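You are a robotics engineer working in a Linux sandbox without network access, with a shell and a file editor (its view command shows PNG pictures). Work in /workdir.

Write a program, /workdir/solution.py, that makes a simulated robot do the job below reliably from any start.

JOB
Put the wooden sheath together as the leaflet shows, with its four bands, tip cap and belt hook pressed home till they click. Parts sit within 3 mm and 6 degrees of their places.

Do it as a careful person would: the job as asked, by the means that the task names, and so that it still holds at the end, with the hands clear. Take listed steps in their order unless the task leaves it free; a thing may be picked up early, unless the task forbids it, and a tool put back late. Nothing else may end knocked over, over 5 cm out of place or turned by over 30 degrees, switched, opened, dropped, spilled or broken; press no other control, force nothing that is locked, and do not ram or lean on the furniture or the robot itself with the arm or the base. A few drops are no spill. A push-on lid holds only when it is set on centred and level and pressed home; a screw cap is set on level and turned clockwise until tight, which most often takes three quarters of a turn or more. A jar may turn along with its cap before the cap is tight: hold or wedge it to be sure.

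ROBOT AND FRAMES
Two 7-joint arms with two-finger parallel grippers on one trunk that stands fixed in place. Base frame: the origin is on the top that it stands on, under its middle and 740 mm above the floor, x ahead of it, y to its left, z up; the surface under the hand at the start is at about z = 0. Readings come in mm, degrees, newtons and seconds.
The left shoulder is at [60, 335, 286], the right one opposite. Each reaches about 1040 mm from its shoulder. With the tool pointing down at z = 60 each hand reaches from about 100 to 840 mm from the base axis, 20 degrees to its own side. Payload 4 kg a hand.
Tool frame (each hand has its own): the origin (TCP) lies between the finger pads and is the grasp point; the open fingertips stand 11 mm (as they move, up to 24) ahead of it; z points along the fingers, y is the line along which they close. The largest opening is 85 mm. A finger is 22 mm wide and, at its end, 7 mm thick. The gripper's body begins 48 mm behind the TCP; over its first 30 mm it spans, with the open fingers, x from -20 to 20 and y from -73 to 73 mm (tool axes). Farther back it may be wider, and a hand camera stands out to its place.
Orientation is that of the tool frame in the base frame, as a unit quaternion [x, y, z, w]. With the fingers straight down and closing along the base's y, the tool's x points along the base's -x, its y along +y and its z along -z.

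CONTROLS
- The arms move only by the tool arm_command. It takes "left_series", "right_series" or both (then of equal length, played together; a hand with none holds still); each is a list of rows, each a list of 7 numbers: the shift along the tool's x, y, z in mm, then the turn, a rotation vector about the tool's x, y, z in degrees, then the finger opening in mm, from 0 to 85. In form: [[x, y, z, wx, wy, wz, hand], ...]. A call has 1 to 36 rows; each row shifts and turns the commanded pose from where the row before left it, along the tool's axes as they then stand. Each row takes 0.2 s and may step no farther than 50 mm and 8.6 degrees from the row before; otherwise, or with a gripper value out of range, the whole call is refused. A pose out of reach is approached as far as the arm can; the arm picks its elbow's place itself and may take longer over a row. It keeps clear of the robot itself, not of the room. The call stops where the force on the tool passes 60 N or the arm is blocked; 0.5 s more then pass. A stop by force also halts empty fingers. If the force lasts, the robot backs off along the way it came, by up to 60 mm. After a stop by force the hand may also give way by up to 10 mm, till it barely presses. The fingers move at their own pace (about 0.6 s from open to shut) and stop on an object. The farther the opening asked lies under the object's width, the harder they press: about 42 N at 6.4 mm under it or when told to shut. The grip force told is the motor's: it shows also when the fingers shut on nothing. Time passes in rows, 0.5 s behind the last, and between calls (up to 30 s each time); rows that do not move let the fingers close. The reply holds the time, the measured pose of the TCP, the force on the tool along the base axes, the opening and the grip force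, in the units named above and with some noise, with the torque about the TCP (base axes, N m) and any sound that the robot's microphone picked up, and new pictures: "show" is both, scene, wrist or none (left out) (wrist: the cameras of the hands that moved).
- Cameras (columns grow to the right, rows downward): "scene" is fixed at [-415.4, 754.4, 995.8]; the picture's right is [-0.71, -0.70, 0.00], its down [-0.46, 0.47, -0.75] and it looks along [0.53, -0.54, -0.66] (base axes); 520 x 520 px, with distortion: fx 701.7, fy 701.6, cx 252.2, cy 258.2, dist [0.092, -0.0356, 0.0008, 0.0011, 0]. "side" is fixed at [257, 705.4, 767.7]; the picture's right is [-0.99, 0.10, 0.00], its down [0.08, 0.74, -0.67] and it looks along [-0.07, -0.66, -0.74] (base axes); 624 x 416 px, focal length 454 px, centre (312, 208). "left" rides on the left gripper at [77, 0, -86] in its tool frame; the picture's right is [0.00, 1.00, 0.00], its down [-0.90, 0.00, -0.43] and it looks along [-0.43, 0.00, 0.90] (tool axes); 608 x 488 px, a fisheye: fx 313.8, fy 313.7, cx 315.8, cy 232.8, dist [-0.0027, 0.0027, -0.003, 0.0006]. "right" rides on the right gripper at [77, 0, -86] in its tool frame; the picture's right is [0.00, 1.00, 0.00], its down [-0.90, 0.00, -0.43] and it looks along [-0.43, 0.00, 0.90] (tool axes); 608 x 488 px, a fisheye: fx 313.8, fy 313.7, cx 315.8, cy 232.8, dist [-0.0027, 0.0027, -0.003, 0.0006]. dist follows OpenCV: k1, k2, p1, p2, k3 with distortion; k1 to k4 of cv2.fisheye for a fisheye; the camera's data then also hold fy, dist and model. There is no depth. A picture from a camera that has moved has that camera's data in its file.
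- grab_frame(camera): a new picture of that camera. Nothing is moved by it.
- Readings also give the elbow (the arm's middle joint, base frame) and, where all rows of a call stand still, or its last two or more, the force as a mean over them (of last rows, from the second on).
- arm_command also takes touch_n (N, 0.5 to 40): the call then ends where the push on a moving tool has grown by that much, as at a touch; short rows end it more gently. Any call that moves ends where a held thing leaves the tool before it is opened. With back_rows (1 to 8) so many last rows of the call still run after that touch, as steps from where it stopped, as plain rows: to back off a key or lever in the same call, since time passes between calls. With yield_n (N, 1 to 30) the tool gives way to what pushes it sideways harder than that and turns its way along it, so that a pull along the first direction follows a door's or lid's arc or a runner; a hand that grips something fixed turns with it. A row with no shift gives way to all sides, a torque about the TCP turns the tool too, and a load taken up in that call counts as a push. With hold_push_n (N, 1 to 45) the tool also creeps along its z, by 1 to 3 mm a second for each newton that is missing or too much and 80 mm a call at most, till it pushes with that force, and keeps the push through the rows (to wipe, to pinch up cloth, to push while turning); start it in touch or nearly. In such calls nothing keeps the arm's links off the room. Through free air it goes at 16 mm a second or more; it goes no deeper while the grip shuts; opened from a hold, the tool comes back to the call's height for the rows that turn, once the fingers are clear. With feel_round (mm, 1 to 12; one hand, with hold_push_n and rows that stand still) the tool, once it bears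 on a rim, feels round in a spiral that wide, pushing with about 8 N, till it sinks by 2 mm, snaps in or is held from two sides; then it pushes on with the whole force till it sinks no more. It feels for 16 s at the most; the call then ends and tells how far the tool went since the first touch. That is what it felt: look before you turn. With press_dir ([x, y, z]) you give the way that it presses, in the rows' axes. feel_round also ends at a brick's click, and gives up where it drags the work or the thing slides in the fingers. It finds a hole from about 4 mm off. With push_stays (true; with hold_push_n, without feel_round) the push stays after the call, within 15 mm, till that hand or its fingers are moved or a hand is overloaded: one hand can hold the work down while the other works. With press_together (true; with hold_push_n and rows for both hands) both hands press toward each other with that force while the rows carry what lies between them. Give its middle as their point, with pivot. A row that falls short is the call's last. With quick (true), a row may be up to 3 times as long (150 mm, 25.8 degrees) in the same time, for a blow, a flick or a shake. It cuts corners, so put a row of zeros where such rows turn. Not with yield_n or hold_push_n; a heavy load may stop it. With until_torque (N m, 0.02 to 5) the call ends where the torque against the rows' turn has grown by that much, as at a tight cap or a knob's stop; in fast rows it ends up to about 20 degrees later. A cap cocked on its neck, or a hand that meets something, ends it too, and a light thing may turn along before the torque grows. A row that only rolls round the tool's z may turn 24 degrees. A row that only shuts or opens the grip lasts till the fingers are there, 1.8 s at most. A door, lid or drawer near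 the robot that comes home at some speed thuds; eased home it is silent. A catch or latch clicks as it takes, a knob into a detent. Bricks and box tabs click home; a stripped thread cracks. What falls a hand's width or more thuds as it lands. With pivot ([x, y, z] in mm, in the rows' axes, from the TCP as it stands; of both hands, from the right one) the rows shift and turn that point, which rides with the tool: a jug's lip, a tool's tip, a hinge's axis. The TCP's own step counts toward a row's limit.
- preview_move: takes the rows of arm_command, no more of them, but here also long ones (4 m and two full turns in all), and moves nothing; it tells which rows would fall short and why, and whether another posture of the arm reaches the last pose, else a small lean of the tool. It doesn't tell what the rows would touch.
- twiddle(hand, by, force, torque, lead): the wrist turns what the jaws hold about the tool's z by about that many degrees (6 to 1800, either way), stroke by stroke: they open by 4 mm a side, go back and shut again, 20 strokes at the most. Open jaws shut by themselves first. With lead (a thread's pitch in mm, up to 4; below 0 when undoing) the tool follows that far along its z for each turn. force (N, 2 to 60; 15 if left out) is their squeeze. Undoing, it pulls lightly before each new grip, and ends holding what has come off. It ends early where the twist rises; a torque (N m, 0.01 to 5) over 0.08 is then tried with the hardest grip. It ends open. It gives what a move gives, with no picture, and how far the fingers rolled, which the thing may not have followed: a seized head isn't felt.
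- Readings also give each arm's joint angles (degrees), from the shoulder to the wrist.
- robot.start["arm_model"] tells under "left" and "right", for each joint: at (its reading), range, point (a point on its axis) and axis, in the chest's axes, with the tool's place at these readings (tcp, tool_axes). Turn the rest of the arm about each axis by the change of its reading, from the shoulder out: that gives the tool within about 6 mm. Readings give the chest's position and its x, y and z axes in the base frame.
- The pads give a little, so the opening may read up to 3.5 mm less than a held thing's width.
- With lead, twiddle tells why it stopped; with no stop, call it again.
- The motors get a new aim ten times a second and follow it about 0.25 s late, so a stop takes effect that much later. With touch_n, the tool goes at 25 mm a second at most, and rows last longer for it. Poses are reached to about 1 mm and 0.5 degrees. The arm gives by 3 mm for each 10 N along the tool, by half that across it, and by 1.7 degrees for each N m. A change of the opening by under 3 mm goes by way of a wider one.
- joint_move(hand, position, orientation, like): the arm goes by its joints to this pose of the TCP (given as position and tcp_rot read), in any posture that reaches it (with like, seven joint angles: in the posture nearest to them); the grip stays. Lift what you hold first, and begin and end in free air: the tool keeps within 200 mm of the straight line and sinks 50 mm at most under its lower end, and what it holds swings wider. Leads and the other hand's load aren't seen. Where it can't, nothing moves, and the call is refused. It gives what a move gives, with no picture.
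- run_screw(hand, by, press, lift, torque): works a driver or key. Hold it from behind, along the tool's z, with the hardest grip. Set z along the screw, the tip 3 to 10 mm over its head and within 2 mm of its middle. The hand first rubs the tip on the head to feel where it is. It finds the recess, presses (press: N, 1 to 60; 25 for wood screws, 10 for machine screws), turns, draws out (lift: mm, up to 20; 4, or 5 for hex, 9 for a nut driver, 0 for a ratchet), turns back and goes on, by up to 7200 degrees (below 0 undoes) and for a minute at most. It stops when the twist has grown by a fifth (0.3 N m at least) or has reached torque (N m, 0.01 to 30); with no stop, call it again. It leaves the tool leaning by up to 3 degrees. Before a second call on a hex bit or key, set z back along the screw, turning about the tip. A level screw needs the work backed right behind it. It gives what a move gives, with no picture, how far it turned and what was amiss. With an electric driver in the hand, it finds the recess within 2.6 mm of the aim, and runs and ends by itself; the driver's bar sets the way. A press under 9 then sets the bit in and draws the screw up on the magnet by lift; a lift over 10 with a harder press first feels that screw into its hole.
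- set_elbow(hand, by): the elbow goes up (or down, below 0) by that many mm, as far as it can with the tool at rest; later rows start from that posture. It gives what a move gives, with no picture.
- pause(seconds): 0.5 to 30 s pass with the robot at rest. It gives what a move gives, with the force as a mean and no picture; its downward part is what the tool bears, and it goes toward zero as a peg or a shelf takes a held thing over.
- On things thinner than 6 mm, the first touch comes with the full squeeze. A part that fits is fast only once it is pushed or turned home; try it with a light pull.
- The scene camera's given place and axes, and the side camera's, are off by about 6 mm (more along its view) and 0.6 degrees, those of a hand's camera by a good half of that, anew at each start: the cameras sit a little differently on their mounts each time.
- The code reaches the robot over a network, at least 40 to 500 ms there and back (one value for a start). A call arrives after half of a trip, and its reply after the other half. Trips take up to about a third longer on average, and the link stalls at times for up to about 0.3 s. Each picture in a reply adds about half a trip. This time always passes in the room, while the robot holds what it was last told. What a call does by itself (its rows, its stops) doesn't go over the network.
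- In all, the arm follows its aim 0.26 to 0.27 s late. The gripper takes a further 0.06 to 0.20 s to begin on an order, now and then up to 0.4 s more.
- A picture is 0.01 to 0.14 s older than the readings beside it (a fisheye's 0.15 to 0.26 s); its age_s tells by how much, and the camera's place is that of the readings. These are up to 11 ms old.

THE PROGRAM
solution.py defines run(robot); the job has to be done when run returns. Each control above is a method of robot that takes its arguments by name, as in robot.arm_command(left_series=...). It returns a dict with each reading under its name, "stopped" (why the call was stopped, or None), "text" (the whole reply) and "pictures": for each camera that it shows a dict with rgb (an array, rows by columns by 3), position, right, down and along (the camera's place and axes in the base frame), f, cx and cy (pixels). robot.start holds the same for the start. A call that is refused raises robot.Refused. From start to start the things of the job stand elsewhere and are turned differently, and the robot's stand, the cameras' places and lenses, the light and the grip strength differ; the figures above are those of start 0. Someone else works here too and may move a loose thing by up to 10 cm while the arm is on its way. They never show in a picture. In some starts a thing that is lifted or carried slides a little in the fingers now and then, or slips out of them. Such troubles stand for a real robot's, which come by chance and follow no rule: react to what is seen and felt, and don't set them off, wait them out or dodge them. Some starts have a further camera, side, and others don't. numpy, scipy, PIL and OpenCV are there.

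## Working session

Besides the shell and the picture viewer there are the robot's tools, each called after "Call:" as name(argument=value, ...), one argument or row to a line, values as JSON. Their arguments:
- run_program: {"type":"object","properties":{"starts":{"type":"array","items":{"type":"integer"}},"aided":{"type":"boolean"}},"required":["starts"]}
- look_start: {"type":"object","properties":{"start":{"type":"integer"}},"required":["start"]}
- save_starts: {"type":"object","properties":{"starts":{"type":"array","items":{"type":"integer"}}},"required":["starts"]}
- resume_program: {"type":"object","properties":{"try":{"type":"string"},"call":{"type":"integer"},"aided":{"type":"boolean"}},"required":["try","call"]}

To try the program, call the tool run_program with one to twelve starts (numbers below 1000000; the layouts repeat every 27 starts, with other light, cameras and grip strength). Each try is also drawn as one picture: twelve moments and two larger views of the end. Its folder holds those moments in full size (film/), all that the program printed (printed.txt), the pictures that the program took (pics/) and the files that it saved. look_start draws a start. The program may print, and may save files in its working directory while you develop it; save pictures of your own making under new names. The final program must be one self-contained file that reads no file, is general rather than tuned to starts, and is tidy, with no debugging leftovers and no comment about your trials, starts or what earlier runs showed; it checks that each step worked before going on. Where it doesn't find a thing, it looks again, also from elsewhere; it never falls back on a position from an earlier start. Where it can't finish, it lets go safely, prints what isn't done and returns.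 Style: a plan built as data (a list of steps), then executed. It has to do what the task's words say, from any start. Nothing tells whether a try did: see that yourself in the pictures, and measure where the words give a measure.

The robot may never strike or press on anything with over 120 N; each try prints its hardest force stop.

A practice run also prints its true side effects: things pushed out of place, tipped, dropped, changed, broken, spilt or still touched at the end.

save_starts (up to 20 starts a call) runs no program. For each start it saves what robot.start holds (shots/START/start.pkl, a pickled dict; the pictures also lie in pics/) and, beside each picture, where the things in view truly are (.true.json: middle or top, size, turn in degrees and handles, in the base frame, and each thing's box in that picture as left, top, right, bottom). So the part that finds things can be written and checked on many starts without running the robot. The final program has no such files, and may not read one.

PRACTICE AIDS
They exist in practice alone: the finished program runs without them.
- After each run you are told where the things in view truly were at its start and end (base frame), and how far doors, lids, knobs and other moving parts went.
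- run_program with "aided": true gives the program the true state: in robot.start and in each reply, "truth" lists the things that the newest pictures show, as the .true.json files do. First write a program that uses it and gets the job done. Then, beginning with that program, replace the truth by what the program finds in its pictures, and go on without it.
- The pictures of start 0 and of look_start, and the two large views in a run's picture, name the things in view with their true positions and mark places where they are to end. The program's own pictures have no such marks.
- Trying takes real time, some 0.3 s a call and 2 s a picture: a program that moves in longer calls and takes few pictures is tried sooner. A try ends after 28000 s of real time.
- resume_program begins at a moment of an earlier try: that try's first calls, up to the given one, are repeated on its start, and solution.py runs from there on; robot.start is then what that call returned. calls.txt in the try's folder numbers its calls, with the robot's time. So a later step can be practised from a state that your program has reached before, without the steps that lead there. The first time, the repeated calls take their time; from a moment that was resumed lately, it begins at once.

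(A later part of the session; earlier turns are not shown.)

```bash
cd /workdir && cat src/30_views.py src/40_finding.py
```

```text
# ---------------------------------------------------------------- pictures

def values_at(image, pixels):
    return cv2.remap(image, pixels.astype(np.float32), None, cv2.INTER_LINEAR, borderMode=cv2.BORDER_REPLICATE)


def ramp(value, zero, one):
    return np.clip((value - zero) / (one - zero), 0, 1)


def grown(image, by):
    return cv2.dilate(image, np.ones((2 * by + 1,) * 2, np.uint8))


def closed(image, by):
    """An image with its dark gaps filled."""
    return cv2.morphologyEx(image, cv2.MORPH_CLOSE, np.ones((2 * by + 1,) * 2, np.uint8))


def glint(red, yellow, light):
    """The white highlights on brass."""
    return ramp(red, -0.04, -0.16) * ramp(light, 0.05, 0.25) * grown(ramp(yellow, 0.25, 0.4), 12)


# From a picture's tones: how surely a pixel has a colour, and an image that falls by about 1 where that colour ends.
SHARES = {
    "paper": lambda red, yellow, light: closed(ramp(red, -0.05, -0.11) * ramp(light, -0.1, 0.15) * ramp(yellow, 0.03, 0), 12),
    "wood": lambda red, yellow, light: ramp(yellow + 0.3 * light, 0.08, 0.17) * ramp(yellow, 0.42, 0.3),
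    "brass": lambda red, yellow, light: np.minimum(ramp(yellow, 0.2, 0.38) + glint(red, yellow, light), 1),
    "dark": lambda red, yellow, light: ramp(red - 0.1 * light, 0.11, 0.23) * ramp(yellow, 0.36, 0.26) * ramp(light, 0.1, -0.1),
    "pit": lambda red, yellow, light: ramp(closed(light, 8) - light, 0.15, 0.5),
}
SHADES = {
    "paper": lambda red, yellow, light: light - 3 * red,
    "wood": lambda red, yellow, light: 0.8 * np.exp(light) + 2 * np.minimum(yellow, 0.15),
    "brass": lambda red, yellow, light: np.minimum(np.maximum(1.8 * yellow, 0) + 0.9 * glint(red, yellow, light), 1),
    "dark": lambda red, yellow, light: 1.5 * np.minimum(red, 0.3) - np.exp(light),
}


class View:
    """A picture and the camera that took it."""

    def __init__(self, picture, hand=None):
        self.rgb, self.hand, self.images = picture["rgb"], hand, {}
        self.focal = np.array([picture["f"], picture.get("fy", picture["f"])])
        self.centre = np.array([picture["cx"], picture["cy"]])
        self.fisheye = picture.get("model") == "fisheye"
        self.bends = np.array(picture.get("dist", [0.0]))[:4 if self.fisheye else 2]
        u, _, vt = np.linalg.svd(np.stack([picture["right"], picture["down"], picture["along"]], 1))
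        self.told = shift(*picture["position"])
        self.told[:3, :3] = u @ vt
        if hand:
            self.tool, self.opening = hand.tool, hand.width

    @property
    def pose(self):
        return self.tool @ self.hand.mount if self.hand else self.told

    @property
    def eye(self):
        return self.pose[:3, 3]

    def stretch(self, t):
        return 1 + t * t * np.polyval(self.bends[::-1], t * t)

    def pixels(self, points):
        pose = self.pose
        local = (points - pose[:3, 3]) @ pose[:3, :3]
        off = np.maximum(norm(local[..., :2]), 1e-9)
        t = np.arctan2(off, local[..., 2])
        t = np.minimum(t, 1.6) if self.fisheye else np.tan(np.minimum(t, 0.9))
        return local[..., :2] * (t * self.stretch(t) / off)[..., None] * self.focal + self.centre

    def rays(self, pixels):
        flat = (pixels - self.centre) / self.focal
        t = size = np.maximum(norm(flat), 1e-9)
        for _ in range(4):
            t = size / self.stretch(t)
        t = t if self.fisheye else np.arctan(t)
        return np.concatenate([flat * (np.sin(t) / size)[..., None], np.cos(t)[..., None]], -1) @ self.pose[:3, :3].T

    def on_plane(self, pixels, z):
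        rays = self.rays(pixels)
        return self.eye + rays * ((z - self.eye[2]) / np.minimum(rays[..., 2], -1e-3))[..., None]

    def shows(self, points):
        """Whether points are in the picture and not behind the hand's own fingers."""
        pixels = self.pixels(points)
        seen = ((pixels > 3) & (pixels < np.array(self.rgb.shape[1::-1]) - 4)).all(-1)
        if self.hand:
            seen &= norm((pixels - self.centre) / self.focal) < 0.97
            to_tool = inverse(self.tool)
            boxes = np.array(finger_boxes(self.opening) + body_boxes(self.opening)[:1])
            eye, ends = placed(to_tool, self.eye), placed(to_tool, points[seen])
            cuts = (boxes - eye) / (ends - eye + 1e-9)[:, None, None]
            enter, leave = cuts.min(2).max(-1), cuts.max(2).min(-1)
            seen[seen] = ~((enter < leave) & (enter > 0) & (enter < 0.995)).any(1)
        return seen

    def sample(self, image, points):
        """The values of an image of this view at a table of points."""
        return values_at(image, self.pixels(points))

    def tones(self):
        """How much redder, yellower and brighter than the table each pixel is, as logarithms."""
        red, green, blue = np.log(cv2.GaussianBlur(self.rgb.astype(np.float32), (0, 0), 0.7) + 8).transpose(2, 0, 1)
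        tones = np.dstack([red - green, green - blue, green])
        spots = table_grid(self.eye if self.hand else (300, 0), 400, 16)
        found = self.sample(tones, spots)[self.shows(spots)]
        warm = found[(found[:, 0] > np.percentile(found[:, 0], 80) - 0.08) & (found[:, 2] > 3.8)]
        return (tones - np.median(warm, 0)).transpose(2, 0, 1)

    def share(self, colour):
        if ("share", colour) not in self.images:
            self.images["share", colour] = SHARES[colour](*self.tones).astype(np.float32)
        return self.images["share", colour]

    def shade(self, colour):
        if ("shade", colour) not in self.images:
            self.images["shade", colour] = SHADES[colour](*self.tones).astype(np.float32)
        return self.images["shade", colour]

    def cover(self, things):
        """A mask of the pixels that some things take up."""
        mask = np.zeros(self.rgb.shape[:2], np.uint8)
        for thing in things:
            for rim in thing.shape.rims:
                cv2.fillConvexPoly(mask, cv2.convexHull((8 * self.pixels(placed(thing.pose, rim))).round().astype(np.int32)), 1, shift=3)
        return mask

    def trust(self, points):
        """More for what is near and below the camera."""
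        return (300 / norm(points - self.eye)) ** 2 * np.maximum(unit(self.eye - points)[..., 2], 0.3)


def table_grid(middle, half, cell, z=0.0):
    steps = np.arange(-half, half + cell / 2, cell)
    return np.stack(np.meshgrid(middle[0] + steps, middle[1] + steps, [z], indexing="ij"), -1)[:, :, 0]


def match_grain(views, middle, reach):
    """Pairs of pixels that show the same spot of the table's grain, each with a weight for either direction."""
    cell, half = 0.75, 22
    grid, maps, pairs = table_grid(middle, 190, cell), [], []
    for view in views:
        grain = view.sample(cv2.GaussianBlur(np.log(view.rgb.sum(2, dtype=np.float32) + 10), (0, 0), 0.7), grid)
        coarse = grid[::4, ::4]
        usable = view.shows(coarse) & (norm(coarse - view.eye) ** 2 / view.eye[2] < 450)
        usable = cv2.erode(usable.astype(np.uint8), np.ones((13, 13), np.uint8))
        maps.append((grain - cv2.GaussianBlur(grain, (0, 0), 5), usable))
    spots = range(half + reach, len(grid) - half - reach, 28)
    for (i, j), x, y in itertools.product(itertools.combinations(range(len(views)), 2), spots, spots):
        patch = maps[i][0][x - half:x + half + 1, y - half:y + half + 1]
        if not (maps[i][1][x // 4, y // 4] and maps[j][1][x // 4, y // 4]) or patch.std() > 0.05:
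            continue
        wide = half + reach
        fit = cv2.matchTemplate(maps[j][0][x - wide:x + wide + 1, y - wide:y + wide + 1], patch, cv2.TM_CCOEFF_NORMED)
        a, b = np.unravel_index(fit.argmax(), fit.shape)
        if fit[a, b] < 0.55 or min(a, b) == 0 or max(a, b) == 2 * reach:
            continue
        q = fit[a - 1:a + 2, b - 1:b + 2]
        cross = (q[2, 2] + q[0, 0] - q[0, 2] - q[2, 0]) / 4
        peak = -np.array([[q[2, 1] + q[0, 1] - 2 * q[1, 1], cross], [cross, q[1, 2] + q[1, 0] - 2 * q[1, 1]]])
        sharpness, axes = np.linalg.eigh(peak)
        if sharpness[0] > 0.002:
            off = np.array([a, b]) - reach + np.linalg.solve(peak, [q[2, 1] - q[0, 1], q[1, 2] - q[1, 0]]) / 2
            pairs.append((i, j, grid[x, y], grid[x, y] + np.r_[off * cell, 0], (axes * np.sqrt(10 * sharpness)).T))
    return pairs


def calibrate(hand, views, middle):
    """Find how a hand's camera sits from views of one spot of the table; gives the number of good matches."""
    good = 0
    for reach in (15, 6):
        pairs = match_grain(views, middle, reach)
        if len(pairs) < 20:
            break
        first, second, *spots, weights = map(np.array, zip(*pairs))
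        which, spots, mount = np.r_[first, second], np.vstack(spots), hand.mount
        pixels = [view.pixels(spots[which == k]) for k, view in enumerate(views)]

        def misfit(trial):
            hand.mount = mount @ from_six(trial)
            for k, view in enumerate(views):
                spots[which == k] = view.on_plane(pixels[k], 0.0)
            apart = np.einsum("nij,nj->ni", weights, spots[:len(pairs), :2] - spots[len(pairs):, :2])
            return np.r_[apart.ravel(), trial * (0.03, 0.03, 0.03, 0.2, 0.2, 0.2)]

        errors = misfit(least_squares(misfit, np.zeros(6), loss="cauchy", f_scale=0.2, x_scale=[1, 1, 1, 0.3, 0.3, 0.3]).x)
        good = int((norm(errors[:-6].reshape(-1, 2)) < 0.3).sum())
    return good
# ---------------------------------------------------------------- finding shapes in pictures

TABLE_MIDDLE = (450, 0)
FLAT = (30, 30, 0.01, 0.001, 0.001, 15)     # how far a thing that lies on something may be from a guess


def find_edges(view, colour, points, out, reach):
    """Near each point, the pixel where the colour ends; with the way across the edge and the edge's strength."""
    pixels = view.pixels(points)
    along = unit(view.pixels(points + 0.1 * np.cross(out, unit(points - view.eye))) - pixels)
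    across = along[:, ::-1] * (1, -1)
    across *= np.sign(dot(across, view.pixels(points + 0.1 * out) - pixels))[:, None]
    steps = np.arange(-reach - 1, reach + 1.1, 0.5)
    lines = pixels[:, None] + across[:, None] * steps[:, None]
    profiles = sum(values_at(view.shade(colour), lines + k * along[:, None]) for k in (-1, 0, 1)) / 3
    drops, steps = profiles[:, :-4] - profiles[:, 4:], steps[2:-2]
    peak = np.clip((drops * np.exp(-0.5 * (steps / reach) ** 2)).argmax(1), 1, len(steps) - 2)
    before, top, after = (drops[np.arange(len(peak)), peak + k] for k in (-1, 0, 1))
    at = steps[peak] + np.clip(0.25 * (before - after) / np.minimum(before - 2 * top + after, -1e-6), -0.5, 0.5)
    return pixels + across * at[:, None], across, np.maximum(top, 0)


def visible_outline(view, shape, pose, others=()):
    """The part of a shape's outline that a view shows free of the others, in the shape's frame."""
    points, out = shape.face.outline(placed(inverse(pose), view.eye))
    seen = view.shows(placed(pose, points))
    for other in others:
        into = inverse(other.pose)
        far = np.inf if other.shape.colour == shape.colour else 1.0
        seen &= ~other.shape.crossed(placed(into, view.eye), placed(into @ pose, points + 0.5 * out), far)
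    return points[seen], out[seen]


def fit(shape, pose, views, freedom=FLAT, reaches=(8, 5, 3, 2), others=(), axes=np.eye(4)):
    """Lay a shape's outline on the edges in some views. Gives the pose and the share of the outline that is on an edge.

    The freedom tells how far the pose may change along and about the given axes.
    """
    frame = shift(*placed(pose, shape.middle))
    frame[:3, :3] = axes[:3, :3]
    local, six, stiffness = inverse(frame) @ pose, np.zeros(6), 1 / np.square(freedom)
    for reach in reaches:
        pose, found = frame @ from_six(six) @ local, []
        for view in views:
            points, out = visible_outline(view, shape, pose, others)
            if len(points):
                found.append((view, points, *find_edges(view, shape.colour, placed(pose, points), out @ pose[:3, :3].T, reach)))
        if not found:
            return pose, 0.0

        def misfit(trial):
            moved = frame @ from_six(trial) @ local
            return np.concatenate([dot(view.pixels(placed(moved, points)) - edge, across) for view, points, edge, across, _ in found])

        strength = ramp(np.concatenate([entry[-1] for entry in found]), 0.03, 0.25)
        for _ in range(3):
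            errors = misfit(six)
            slopes = np.array([(misfit(six + step) - errors) * 1e3 for step in np.eye(6) * 1e-3])
            weighted = slopes * strength / (1 + (errors / (0.2 * reach)) ** 2)
            six = six - np.linalg.solve(weighted @ slopes.T + np.diag(stiffness), weighted @ errors + stiffness * six)
    return frame @ from_six(six) @ local, float(np.mean(strength * ramp(np.abs(misfit(six)), 1.5, 0.5)))


def search(views, colour, inside, outside, yaws, cell, others=(), count=1):
    """Poses on the table at which the inside points have a colour that the outside points lack.

    Gives so many for each yaw, with their scores, the best first.
    """
    points = np.vstack([inside, outside])
    signs = np.r_[np.full(len(inside), 1 / len(inside)), np.full(len(outside), -1 / len(outside))]
    maps, found, covers = {}, [], [grown(view.cover(others), 2) for view in views]
    for z in np.unique(points[:, 2]):
        grid, votes, weights = table_grid(TABLE_MIDDLE, 660, cell, z), 0, 0.1
        for view, cover in zip(views, covers):
            pixels = view.pixels(grid)
            weight = cv2.resize(view.shows(grid[1::3, 1::3]) * view.trust(grid[1::3, 1::3]), grid.shape[:2]) * (1 - values_at(cover, pixels))
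            votes, weights = votes + weight * (values_at(view.share(colour), pixels) - 0.5), weights + weight
        maps[z] = (votes / weights).astype(np.float32)
    radius = int(norm(points[:, :2]).max() / cell) + 1
    for yaw in yaws:
        cells, score = (placed(turn(z=yaw), points)[:, :2] / cell).round().astype(int) + radius, 0
        for z, votes in maps.items():
            kernel = np.zeros((2 * radius + 1,) * 2, np.float32)
            np.add.at(kernel, tuple(cells[points[:, 2] == z].T), signs[points[:, 2] == z])
            score = score + cv2.filter2D(votes, -1, kernel, borderType=cv2.BORDER_CONSTANT)
        for _ in range(count):
            _, best, _, spot = cv2.minMaxLoc(score)
            found.append((best, shift(*grid[spot[::-1]][:2]) @ turn(z=yaw)))
            cv2.circle(score, spot, radius, -1, -1)
    return sorted(found, key=lambda entry: -entry[0])


def find_spots(views, colour, z, radius, others):
    """Places where a patch of a colour, of about this radius and at this height, may be; the clearest first."""
    inside = prism(np.vstack([circle(0.75 * radius, 12), circle(0.35 * radius, 6)]), z, z)
    found = search(views, colour, inside, prism(circle(2 * radius + 4, 16), z, z), [0], min(radius / 2, 4), others, 30)
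    return [placed(pose, (0, 0, z)) for score, pose in found if score > 0.12 and pose[0, 3] > -45 and abs(pose[1, 3]) < 615]


def find_leaflet(views):
    """The pose of the leaflet, which faces the middle of the table; None if it is not made out."""
    def face(xs, rises):
        return np.array([(x, 141 * rise - 96, max(265 * rise, 0)) for x in xs for rise in rises])

    across, rises = np.linspace(-200, 200, 21), (0.03, 0.2, 0.4, 0.6, 0.8, 0.97)
    outside = np.vstack([face((-250, -228, 228, 250), rises), face(across[::2], (-0.1, 1.08))])
    found = search(views, "paper", face(across, rises), outside, np.arange(-180, 180, 6), 10)
    facing = [pose for _, pose in found if placed(inverse(pose), (300, 0, 0))[1] < 0]
    fits = [fit(LEAFLET, pose, views, reaches=(20, 12, 8, 5)) for pose in facing[:4]]
    pose, support = max(fits, key=lambda entry: entry[1], default=(None, 0))
    return pose if support > 0.15 else None


def find_half(views, others):
    """The pose of the likeliest half of the sheath apart from the others, or None."""
    xs = np.arange(5.0, 335, 10)
    widths = np.interp(xs, (0, 335), (29.5, 15))
    inside = np.array([(x, side * w, 13) for x, w in zip(xs, widths - 5) for side in (-1, 0, 1)])
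    outside = np.array([(x, side * w, 13) for x, w in zip(xs[2:], widths[2:] + 7) for side in (-1, 1)]
                       + [(x, y, 13) for x in (-16, -9, 343, 350) for y in (-12, -4, 4, 12)])
    score, pose = search(views, "wood", inside, outside, np.arange(-180, 180, 4), 4, others)[0]
    return pose if score > 0.4 else None


def pits_seen(view, shape, pose):
    """How dark a view is where a shape has its holes."""
    middles = placed(pose, [rim.mean(0) for rim in shape.face.pits])
    return float(view.sample(view.share("pit"), middles[None]).mean())


def find_plate(views, others):
    """The pose of the plate, which has the table's colour and is known by its holes; None if it is not made out."""
    holes = np.array([rim.mean(0) for rim in PLATE.pits] + [(42, -7, 16), (42, 7, 16)]).round(1)
    around = (holes[:5, None] + np.c_[circle(15, 6), np.zeros(6)]).reshape(-1, 3)
    score, pose = search(views, "pit", holes, around, np.arange(-180, 180, 3), 2.5, others)[0]
    return fit(PLATE, pose, views, reaches=(4, 3, 2), others=others)[0] if score > 0.25 else None


def stencil(view, shape, pose):
    """Weights that are positive on a shape's image and negative on a seam round it, and their corner in the picture."""
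    body = view.cover([Thing(shape, pose)])
    wider = grown(body, 4)
    x, y, width, height = cv2.boundingRect(wider)
    body, seam = (mask[y:y + height, x:x + width].astype(np.float32) for mask in (body, wider - body))
    return body / max(body.sum(), 1) - seam / max(seam.sum(), 1), x, y


def likeness(view, shape, pose, reach=0):
    """How well a shape at a pose matches the colours in a view; within reach pixels, the pose is moved to the best match."""
    weights, x, y = stencil(view, shape, pose)
    if not weights.size:
        return 0.0, pose
    share = np.pad(view.share(shape.colour), reach)[y:y + weights.shape[0] + 2 * reach, x:x + weights.shape[1] + 2 * reach]
    _, score, _, spot = cv2.minMaxLoc(cv2.matchTemplate(share, weights, cv2.TM_CCORR))
    middle = placed(pose, shape.middle)
    return score, shift(*view.on_plane(view.pixels(middle) + spot - reach, middle[2]) - middle) @ pose


def recognise(views, shape, near, floors=(0.0,), others=(), radius=15.0):
    """How a shape best lies near a point, going by the first view and checked in the rest: a score and the pose."""
    view, guesses = views[0], []
    reach = int(radius * view.focal[0] / norm(near - view.eye))
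    for floor, rest in itertools.product(floors, shape.rests):
        spot = view.on_plane(view.pixels(near), floor + placed(rest, shape.middle)[2])
        poses = [shift(*spot[:2], floor) @ turn(z=yaw) @ rest for yaw in range(0, 360 if len(shape.twins) < 4 else 180, 15)]
        guesses += sorted((likeness(view, shape, pose, reach) for pose in poses), key=lambda entry: -entry[0])[:2]
    best, results = max(score for score, _ in guesses), []
    for score, pose in guesses:
        if score > best - 0.2:
            pose, support = fit(shape, pose, [view], reaches=(5, 3, 2), others=others)
            seeing = [v for v in views if v.shows(placed(pose, shape.middle[None]))[0]] or [view]
            match = np.average([likeness(v, shape, pose, 1)[0] for v in seeing], weights=[v.trust(near) ** 0.5 for v in seeing])
            results.append(((match + support) / 2, pose))
    return max(results, key=lambda entry: entry[0])
```

```bash
cd /workdir && cat src/50_arms.py src/55_holds.py src/60_bench.py
```

```text
# ---------------------------------------------------------------- the arms and the room they have

UPPER_ARM, FOREARM, LINK_RADIUS = 421.0, 314.0, 55.0
SPAN = 256.0, 718.0         # how near to the shoulder and how far from it the wrist can be
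TWIST_LIMIT = 152.0         # of the two rolling wrist joints together
WIDE_OPEN = 85.0


def tips_ahead(opening):
    """How far the fingertips stand ahead of the TCP."""
    return np.sqrt(3600 - (opening / 2 - 5) ** 2) - 35.9


def grip_pose(point, yaw, lean, width, across=0.0):
    """The tool pose that brings the fingertips' edge, at across mm along the tool's x, to a point."""
    return shift(*point) @ pointing(yaw, lean) @ shift(-across, 0, -tips_ahead(width))


def finger_boxes(opening):
    tip, half = tips_ahead(opening), opening / 2
    one = [((-11, half, tip - 38), (11, half + 7, tip)),
           ((-11, half, tip - 44), (11, half + 13, tip - 6)),
           ((-15, half - 2, tip - 55), (15, half + 31, tip - 40))]
    return one + [((a[0], -b[1], a[2]), (b[0], -a[1], b[2])) for a, b in one]


def body_boxes(opening):
    half = 62 + 11 * opening / WIDE_OPEN
    return [((-20, -half, -95), (20, half, -48)), ((-56, -20, -122), (-30, 20, -84)),
            ((37, -14, -130), (98, 14, -84)), ((30, -47, -170), (81, 47, -142)),
            ((-37, -37, -240), (37, 37, -100)), ((-48, -48, -355), (48, 48, -240))]


@functools.lru_cache(None)
def hand_skin(opening, closing_to):
    """Points on the fingers, all the way as they close, and points on the rest of the hand."""
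    sweep = np.linspace(opening, closing_to, int(np.ceil(abs(opening - closing_to) / 24)) + 1)
    fingers = np.vstack([box_skin(*box, 7.5) for width in sweep for box in finger_boxes(width)])
    fingers = fingers[np.argsort(-fingers[:, 2])]
    fingers = fingers[np.unique((fingers / 3).round(), axis=0, return_index=True)[1]]
    body = np.vstack([box_skin(*box, 20 if box[0][2] > -150 else 40) for box in body_boxes(opening)])
    return fingers, body


def shoulder_of(side):
    return np.array([60.0, 335.0 * side, 286.0])


def elbow_of(side, tools, swivel):
    """Where the elbow is when it is swung outward by swivel degrees from its highest place."""
    line = wrist_of(tools) - shoulder_of(side)
    span, way = norm(line)[..., None], unit(line)
    level = unit(np.cross(UP, way))
    out = np.cross(way, level) * np.cos(np.radians(swivel)) + side * level * np.sin(np.radians(swivel))
    along = (UPPER_ARM ** 2 - FOREARM ** 2 + span ** 2) / (2 * span)
    return shoulder_of(side) + way * along + out * np.sqrt(np.maximum(UPPER_ARM ** 2 - along ** 2, 0))


def posture(side, tools):
    """The wrist's distance from the shoulder, its bend and its twist."""
    wrist, ahead = wrist_of(tools), tools[..., :3, 2]
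    forearm = unit(wrist - elbow_of(side, tools, 0))
    level = unit(np.cross(UP, wrist - shoulder_of(side)))
    carried = level - (dot(level, ahead) / (1 + dot(forearm, ahead)))[..., None] * (forearm + ahead)
    twist = np.arctan2(dot(carried, tools[..., :3, 0]), -dot(carried, tools[..., :3, 1]))
    bend = np.arccos(np.clip(dot(forearm, ahead), -1, 1))
    return norm(wrist - shoulder_of(side)), np.degrees(bend), np.degrees(twist)


def upper_arm_rise(side, tools):
    """The upper arm's angle above the level; near 90 the shoulder's joints line up and the elbow swings about."""
    line, upper = wrist_of(tools) - shoulder_of(side), elbow_of(side, tools, 0) - shoulder_of(side)
    return np.degrees(np.arctan2(upper[..., 2], dot(upper[..., :2], unit(line[..., :2]))))


def strain(side, tools):
    """Near 0 where the arm is at ease, growing toward its limits."""
    span, bend, twist = posture(side, tools)
    return (np.maximum(0, SPAN[0] + 40 - span) / 40 + np.maximum(0, span - SPAN[1] + 40) / 40
            + np.maximum(0, 20 - bend) / 20 + (twist / TWIST_LIMIT) ** 4)


def own_stand():
    """The post in the robot's middle and the two arms' columns."""
    post = [prism(circle(50), 0, 50), corners((-110, -30, 0), (70, 30, 110)), prism(circle(22) - (3, 0), 0, 220), prism(circle(30) - (45, 0), 0, 900)]
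    return post + [prism(circle(52) + (60, 335 * side), 0, 360) for side in (1, -1)]


class Room:
    """The heights of all that stands on the table, and the wall behind it."""

    CORNER, SIZE, MARGINS = np.array([-250.0, -750.0]), 1500, (1.5, 8.0)

    def __init__(self, solids, wall):
        self.wall_normal, self.wall_distance = wall
        self.heights = np.zeros((2, self.SIZE, self.SIZE), np.float32)
        for solid in sorted(solids + own_stand(), key=lambda s: s[:, 2].max()):
            for heights, margin in zip(self.heights, self.MARGINS):
                grown = (solid[:, None, :2] + circle(margin, 8)).reshape(-1, 2) - self.CORNER
                outline = cv2.convexHull((grown[:, ::-1] * 8).round().astype(np.int32))
                cv2.fillConvexPoly(heights, outline, float(solid[:, 2].max()), shift=3)

    def gap(self, points, wide=True):
        """How far each set of points stays above everything."""
        cells = np.clip(points[..., :2] - self.CORNER + 0.5, 0, self.SIZE - 1).astype(np.int32)
        return (points[..., 2] - self.heights[int(wide)][cells[..., 0], cells[..., 1]]).min(-1)

    def wall_gap(self, points):
        return self.wall_distance - points @ self.wall_normal

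    def in_reach(self, side, tools):
        span, bend, twist = posture(side, tools)
        return ((span > SPAN[0]) & (span < SPAN[1]) & (bend < 108) & (np.abs(twist) < TWIST_LIMIT)
                & (upper_arm_rise(side, tools) < 78) & (self.wall_gap(elbow_of(side, tools, 22)) > LINK_RADIUS))

    def hand_gaps(self, tools, opening, closing_to):
        """The fingers' height above things with the narrow and the wide margin, and the body's."""
        fingers, body = (placed(tools, skin) for skin in hand_skin(round(opening), round(closing_to)))
        free = np.minimum(self.wall_gap(body).min(-1), self.wall_gap(fingers).min(-1)) > 15
        return self.gap(fingers, wide=False), self.gap(fingers), np.where(free, self.gap(body), -1.0)


def link_line(a, b, count=8):
    return a[..., None, :] + (b - a)[..., None, :] * np.linspace(0, 1, count)[:, None]


class Arm:
    """Another arm as an obstacle."""

    def __init__(self, side, tool, opening, elbow=None):
        elbow = elbow_of(side, tool, 15) if elbow is None else elbow
        self.hand = cKDTree(placed(tool, np.vstack(hand_skin(round(opening), round(opening)))))
        self.links = cKDTree(np.vstack([link_line(shoulder_of(side), elbow, 16), link_line(elbow, wrist_of(tool), 12)]))

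    def gap(self, side, tools, opening):
        """How near an arm with these tool poses comes to this one."""
        def nearest(tree, points):
            return np.minimum(tree.query(points, distance_upper_bound=160)[0].min(-1), 160)

        fingers, body = hand_skin(round(opening), round(opening))
        skin = placed(tools, np.vstack([fingers[::6], body[::2]]))
        forearm = link_line(elbow_of(side, tools, 15), wrist_of(tools))
        return np.min([nearest(self.hand, skin), nearest(self.links, skin) - LINK_RADIUS,
                       nearest(self.hand, forearm) - LINK_RADIUS, nearest(self.links, forearm) - 2 * LINK_RADIUS], 0)


def sketch_ways(side, start, goal):
    """Ways from one tool pose to another, as stances: up, across and down. The lowest and straightest come first."""
    first, last = to_stance(start), to_stance(goal)
    short = wrap(last[3] - first[3])
    chance = np.random.default_rng(0)
    detours = [None, (400, 60 * side, 0.5), (420, 260 * side, 0.5), (540, 0, 0.5), (330, -100 * side, 0.5)]
    detours += [(chance.uniform(200, 600), side * chance.uniform(-200, 450), chance.uniform()) for _ in range(25)]
    for detour in detours:
        for level, swing in itertools.product((0, 75, 110, 160, 230, 310, 380), (short, short - 360 * np.sign(short))):
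            end = np.r_[last[:3], first[3] + swing, last[4:]]
            across = [np.r_[s[:2], max(s[2], level), s[3:]] for s in (first, end)]
            if detour:
                part_way = across[0] + (across[1] - across[0]) * detour[2]
                across.insert(1, np.r_[detour[:2], part_way[2:4], 0, 0])
            if level == 0 or level > min(first[2], last[2]):
                yield [first, *across, end]


def free_ways(room, other, side, start, goal, opening, load=None, headroom=18.0):
    """Those of the ways on which the arm stays in its range and clear of everything."""
    arm_gap = min(other.gap(side, np.array([start, goal]), opening).min() - 4, 25)
    for way in sketch_ways(side, start, goal):
        whole = np.vstack([[start], blend(way, 25, 8)])
        span, bend, twist = posture(side, whole)
        elbow_gap, rise = room.wall_gap(elbow_of(side, whole, 22)), upper_arm_rise(side, whole)
        limits = [(np.abs(twist), TWIST_LIMIT + 8), (-span, 4 - SPAN[0]), (span, SPAN[1] + 4), (bend, 112),
                  (-elbow_gap, -LINK_RADIUS), (rise, 83)]
        if np.abs(np.diff(twist)).max() > 90 or any(value.max() > max(limit, value[0] + 3) for value, limit in limits):
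            continue
        high = blend([way[1], *way[1:-1]], 14, 5)
        _, fingers, body = room.hand_gaps(high, opening, opening)
        if fingers.min() < headroom or body.min() < headroom / 2:
            continue
        if load is not None and room.gap(placed(high, load)).min() < headroom / 2:
            continue
        if other.gap(side, whole, opening).min() > arm_gap:
            yield way


# ---------------------------------------------------------------- driving the robot

class Hand:
    """One hand: its readings, its moves and its pictures."""

    def __init__(self, rig, name, side):
        self.rig, self.name, self.side = rig, name, side
        self.opening = WIDE_OPEN
        self.mount = inverse(self.tool) @ View(rig.reply["pictures"][name]).pose      # the camera in the tool's frame
        self.load, self.gripped = None, 0.0     # the thing in the fingers, and how wide it was when they took it

    def reading(self, what):
        return np.array(self.rig.reply[f"{self.name}_{what}"], float)

    @property
    def tool(self):
        pose = shift(*self.reading("position"))
        pose[:3, :3] = Rotation.from_quat(self.reading("tcp_rot")).as_matrix()
        return pose

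    pose = tool

    @property
    def width(self):
        return float(self.reading("gripper_width"))

    @property
    def other(self):
        return next(hand for hand in self.rig.hands if hand is not self)

    def has_load(self):
        return self.load is not None and self.width > self.gripped - 2.5

    def as_obstacle(self):
        return Arm(self.side, self.tool, self.width, self.reading("elbow"))

    def rows(self, tools):
        steps = inverse(np.vstack([[self.tool], tools[:-1]])) @ tools
        return [[*map(float, to_six(step)), float(self.opening)] for step in steps]

    def line_to(self, goal, step=25.0):
        first, last = to_stance(self.tool), to_stance(goal)
        last[3] = first[3] + wrap(last[3] - first[3])
        return blend([first, last], step, 6)

    def move(self, goal, step=25.0, **how):
        """Go straight to a tool pose; tells whether the move was stopped."""
        return self.rig.play({self: self.line_to(goal, step)}, **how)

    def rise(self, by, step=25.0, **how):
        return self.move(shift(z=by) @ self.tool, step, **how)

    def settle(self, goal, within=0.3, step=25.0):
        """Go to a tool pose and take out what is left of the error."""
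        for attempt in range(5):
            if self.move(goal, step, still=1):
                raise Trouble(f"the {self.name} hand was stopped")
            error = to_six(inverse(self.tool) @ goal)
            if norm(error[:3]) < within + 0.05 * attempt and norm(error[3:]) < within:
                return
        if norm(error[:3]) > 2.5:
            raise Trouble(f"the {self.name} hand fell short of its aim")

    def grip(self, opening):
        self.opening = opening
        self.rig.play({self: self.tool[None]}, still=3)

    def can_follow(self, way):
        tools = blend(way, 60, 20)
        tools = tools[np.unique(np.linspace(0, len(tools) - 1, 36).round().astype(int))]
        return "fall short" not in self.rig.robot.preview_move(**{f"{self.name}_series": self.rows(tools)})["text"]

    def follow(self, way, room):
        """Drive along a way, in legs between which the elbow is kept up and off the wall; tells if it arrived."""
        tools = blend(way, 28 if self.load else 45, 8)
        leg = 6 if room.wall_gap(shoulder_of(self.side)) < 250 else 14
        for i in range(0, len(tools), leg):
            if self.rig.play({self: tools[i:i + leg]}, still=int(i + leg >= len(tools))):
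                raise Trouble(f"the {self.name} arm was stopped on its way")
            self.tuck_elbow(room)
            if norm(self.tool[:3, 3] - tools[i:i + leg][-1, :3, 3]) > 8:
                return False
        return True

    def tuck_elbow(self, room):
        elbow = self.reading("elbow")
        below = elbow_of(self.side, self.tool, 0)[2] - elbow[2]
        if below > (10 if room.wall_gap(elbow) < LINK_RADIUS + 70 else 40):
            self.rig.take(self.rig.robot.set_elbow(hand=self.name, by=float(below)))

    def picture(self):
        return View(self.rig.robot.grab_frame(camera=self.name)["pictures"][self.name], self)


class Rig:
    """The robot: both hands, its newest readings and what it has heard."""

    def __init__(self, robot):
        self.robot, self.reply, self.heard = robot, robot.start, []
        self.hands = Hand(self, "left", 1), Hand(self, "right", -1)

    def take(self, reply):
        self.reply = reply
        for line in re.findall(r"heard:(.*)", reply["text"]):
            self.heard += re.findall(r"[a-z]+", line)
        return reply["stopped"]

    def play(self, ways, still=0, **how):
        """Move hands through tool poses, together; tells why they were stopped, if they were."""
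        series = {f"{hand.name}_series": hand.rows(tools) + [[0.0] * 6 + [float(hand.opening)]] * still
                  for hand, tools in ways.items()}
        for i in range(0, max(map(len, series.values())), 36):
            stopped = self.take(self.robot.arm_command(**{k: rows[i:i + 36] for k, rows in series.items()}, **how))
            if stopped:
                return stopped
        return None
# ---------------------------------------------------------------- ways to hold each part

@dataclass(eq=False)
class Hold:
    """Where the tool is in a part's frame, how wide the part is there, and how much less good this is than the best."""
    pose: np.ndarray
    width: float
    cost: float = 0.0


def low_corner(x, z, yaw, lean, width):
    """The tool pose whose fingertips have their lower corner at this x and z."""
    return grip_pose((x, 0, z), yaw, lean, width, 11 * np.sign(lean))


def centred(x, z, yaw, lean, width):
    """The tool pose whose fingertips have their middle at this x, and their lower corner at this z."""
    return grip_pose((x, 0, z + 11 * abs(np.sin(np.radians(lean)))), yaw, lean, width)


def upright_holds(places, bottom, width):
    """Holds across y from above, for some places along x; width tells how wide the part is at each."""
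    return [Hold(centred(x + np.cos(np.radians(yaw)) * lean / 10, bottom, yaw, lean, width(x)), width(x), abs(lean) / 30 + abs(x - places[0]) / 60)
            for x in places for yaw in (0, 180) for lean in (0, -15, 15, -30, 30)]


def tumbling_holds(frame, half_x, half_z, width):
    """Holds across a box's y, slanted so that it can be taken lying on one side and put down on the next."""
    holds = []
    for quarter, yaw in itertools.product(range(4), (0, 180)):
        long, high = (half_z, half_x) if quarter % 2 else (half_x, half_z)
        inward = (long - 1.5 - 22 * np.cos(np.radians(32))) * np.cos(np.radians(yaw))
        holds.append(Hold(frame @ turn(y=90 * quarter) @ low_corner(inward, 1.5 - high, yaw, 32, width), width, 1.5))
    return holds


def brass_holds(middle, length, width, height):
    """The first hold is the one for threading: the hand leans toward the sheath's tip, with its camera underneath."""
    frame = shift(middle)
    return ([Hold(frame @ centred(min(3, 15 - middle), 2.2 - height / 2, 180, WORK_LEAN, width), width)]
            + upright_holds([middle], 3 - height / 2, lambda x: width)
            + tumbling_holds(frame, length / 2, height / 2, width)[:4]
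            + tumbling_holds(frame @ turn(x=90), length / 2, width / 2, height)[:4])


def wood_width(x):
    return 2 * half_width(x)


WORK_LEAN = 25.0
HOLDS = {
    PEG: [Hold(centred(0, 1.5, 0, 0, 6), 6)]
         + [Hold(low_corner(-np.sign(lean) * inward, 0.6, 0, lean, 6), 6, abs(lean) / 25 + 0.5 * (lean < 0))
            for size, inward in ((15, 4.0), (30, 2.5)) for lean in (size, -size)]
         + [Hold(turn(y=-90) @ low_corner(4.6, -2.4, 0, -60, 6), 6, 1.0), Hold(turn(y=-90) @ centred(5, -2.3, 0, 0, 6), 6, 0.5)],
    BACK: upright_holds([150, 118], 1.5, wood_width),
    FRONT: upright_holds([150, 118, 180], 3.0, wood_width),
    SHEATH: upright_holds([115, 166], 1.5, wood_width),
    CAP: brass_holds(17.5, 35, 36, 25),
    HOOK: upright_holds([0], 2.0, lambda x: 18) + tumbling_holds(shift(8.2, 0, 4.4) @ turn(z=90), 8.8, 13, 49.6),
    **{band: brass_holds(0, 15, *size) for band, size in zip(BANDS, [(58, 32), (53, 30), (48, 28), (43, 26.5)])},
}
# ---------------------------------------------------------------- the bench: what is where, and getting there

CAMERA_AT = np.array([77.0, 0.0, -86.0])                # in the tool's frame
GAZE = np.array([-np.sin(0.27), 0.0, np.cos(0.27)])     # the middle of what the fingers leave free
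YAWS = np.arange(-180, 180, 15.0)
HOVER = 45.0                                            # how far over a grasp the hand waits and looks


class Bench:
    """The robot at its table, and what it knows of the things there."""

    def __init__(self, robot):
        self.rig = Rig(robot)
        self.hands = self.rig.hands
        self.active = self.hands[0]
        self.body, self.front, self.hook = Thing(BACK), Thing(FRONT), Thing(HOOK)
        self.pegs = [Thing(PEG) for _ in HOLES]
        self.brass = [Thing(shape) for shape in (*BANDS, CAP)]
        self.leaflet, self.plate = Thing(LEAFLET), Thing(PLATE)
        self.things = [self.body, self.front, self.hook, *self.pegs, *self.brass, self.plate]
        self.wall, self.parks, self.parked_arms = None, {}, {}
        self.setbacks = []          # hands and tool poses that led to trouble
        self.surveyed = self.inspected = False

    def known(self, without=None):
        """The things whose place is known, less one thing or hand and all that moves with it."""
        return [thing for thing in self.things if not thing.lost and not (without and thing.moves_with(without))]

    def room(self, without=None):
        solids = [solid for thing in self.known(without) for solid in thing.solids()]
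        return Room(solids + [placed(self.leaflet.pose, solid) for solid in LEAFLET_SOLIDS], self.wall)

    def note_leaflet(self, pose):
        """The leaflet stands before the wall, which runs along the table; the hands wait clear of both."""
        self.leaflet.pose = pose
        normal = turn(z=90 * round(heading(pose) / 90))[:3, 1]
        self.wall = normal, max((placed(pose, LEAFLET_SOLIDS[0]) @ normal).max(), 410.0)
        room = self.room()
        for hand in self.hands:
            wrists = [(490, 420, 0), (450, 540, 0), (470, 150, -60), (460, 110, -60), (440, 60, -60)]
            tools = np.array([shift(x, y * hand.side, 655) @ pointing(180, lean) @ shift(z=WRIST_TO_TCP) for x, y, lean in wrists])
            free = room.in_reach(hand.side, tools) & (room.hand_gaps(tools, WIDE_OPEN, WIDE_OPEN)[2] > 0)
            self.parks[hand] = tools[free.argmax()]
            self.parked_arms[hand] = Arm(hand.side, self.parks[hand], WIDE_OPEN)

    def travel(self, hand, goal):
        """Bring a hand to a tool pose through free air; tells whether there was a way."""
        room, opening = self.room(hand), hand.width if hand.load else max(hand.width, hand.opening)
        load = [placed(inverse(hand.tool) @ thing.pose, thing.shape.skin) for thing in self.known() if thing.moves_with(hand)]
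        ways = free_ways(room, hand.other.as_obstacle(), hand.side, hand.tool, goal, opening, np.vstack(load) if load else None)
        for way in itertools.islice(ways, 0, 18, 3):
            if hand.can_follow(way):
                return hand.follow(way, room)
        return False

    def park(self, hand):
        if norm(hand.tool[:3, 3] - self.parks[hand][:3, 3]) < 20 or self.travel(hand, self.parks[hand]):
            return
        if not (self.travel(hand.other, self.parks[hand.other]) and self.travel(hand, self.parks[hand])):
            raise Trouble(f"the {hand.name} hand found no way to its waiting place")

    def go(self, hand, goal):
        """Travel with the other hand out of the way, unless it is at work too."""
        if not hand.other.load:
            self.park(hand.other)
        self.active = hand
        return self.travel(hand, goal)

    def hover(self, hand, tool):
        """Bring a hand over a tool pose; where there is no way, that pose is avoided from then on."""
        if not self.go(hand, shift(z=HOVER) @ tool):
            self.setbacks.append((hand, tool))
            raise Trouble(f"the {hand.name} hand found no free way")

    def other_arm(self, hand):
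        return hand.other.as_obstacle() if hand.other.load else self.parked_arms[hand.other]

    def look(self, target, distance, lean=-15.0, yaw=None, hands=None, headroom=40.0):
        """Take a picture of a point from about this distance, lean and yaw; None if no hand gets there."""
        room, options = self.room(), []
        stances = np.array(list(itertools.product(YAWS, (-45, -30, -15, 0, 15, 30))), float)
        tools = np.array([shift(*target) @ pointing(*stance) for stance in stances]) @ shift(*-(CAMERA_AT + distance * GAZE))
        sight = link_line(placed(tools, CAMERA_AT[None])[:, 0], target + (0, 0, 45), 20)
        for hand in hands or [hand for hand in self.hands if not hand.load]:
            cost = np.abs(stances[:, 1] - lean) / 15 + strain(hand.side, tools) + 1.2 * (hand is not self.active)
            if yaw is None:
                cost += np.abs(wrap(stances[:, 0] - to_stance(hand.tool)[3])) / 150
            else:
                cost += np.abs(wrap(2 * (stances[:, 0] - yaw[0])) / 2 if yaw[1] else wrap(stances[:, 0] - yaw[0])) / 20
            good = np.flatnonzero(room.in_reach(hand.side, tools) & (room.gap(sight) > 0))
            options += [(cost[i], hand.side, i) for i in good]
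        failures = 0
        for _, side, i in sorted(options):
            hand = self.hands[side < 0]
            _, fingers, body = room.hand_gaps(tools[i], WIDE_OPEN, WIDE_OPEN)
            if min(fingers, body) < 20 or tools[i, 2, 3] < headroom + 20 or self.other_arm(hand).gap(side, tools[i], WIDE_OPEN) < 35:
                continue
            if self.go(hand, tools[i]):
                return hand.picture()
            failures += 1
            if failures > 4:
                break
        return None
```

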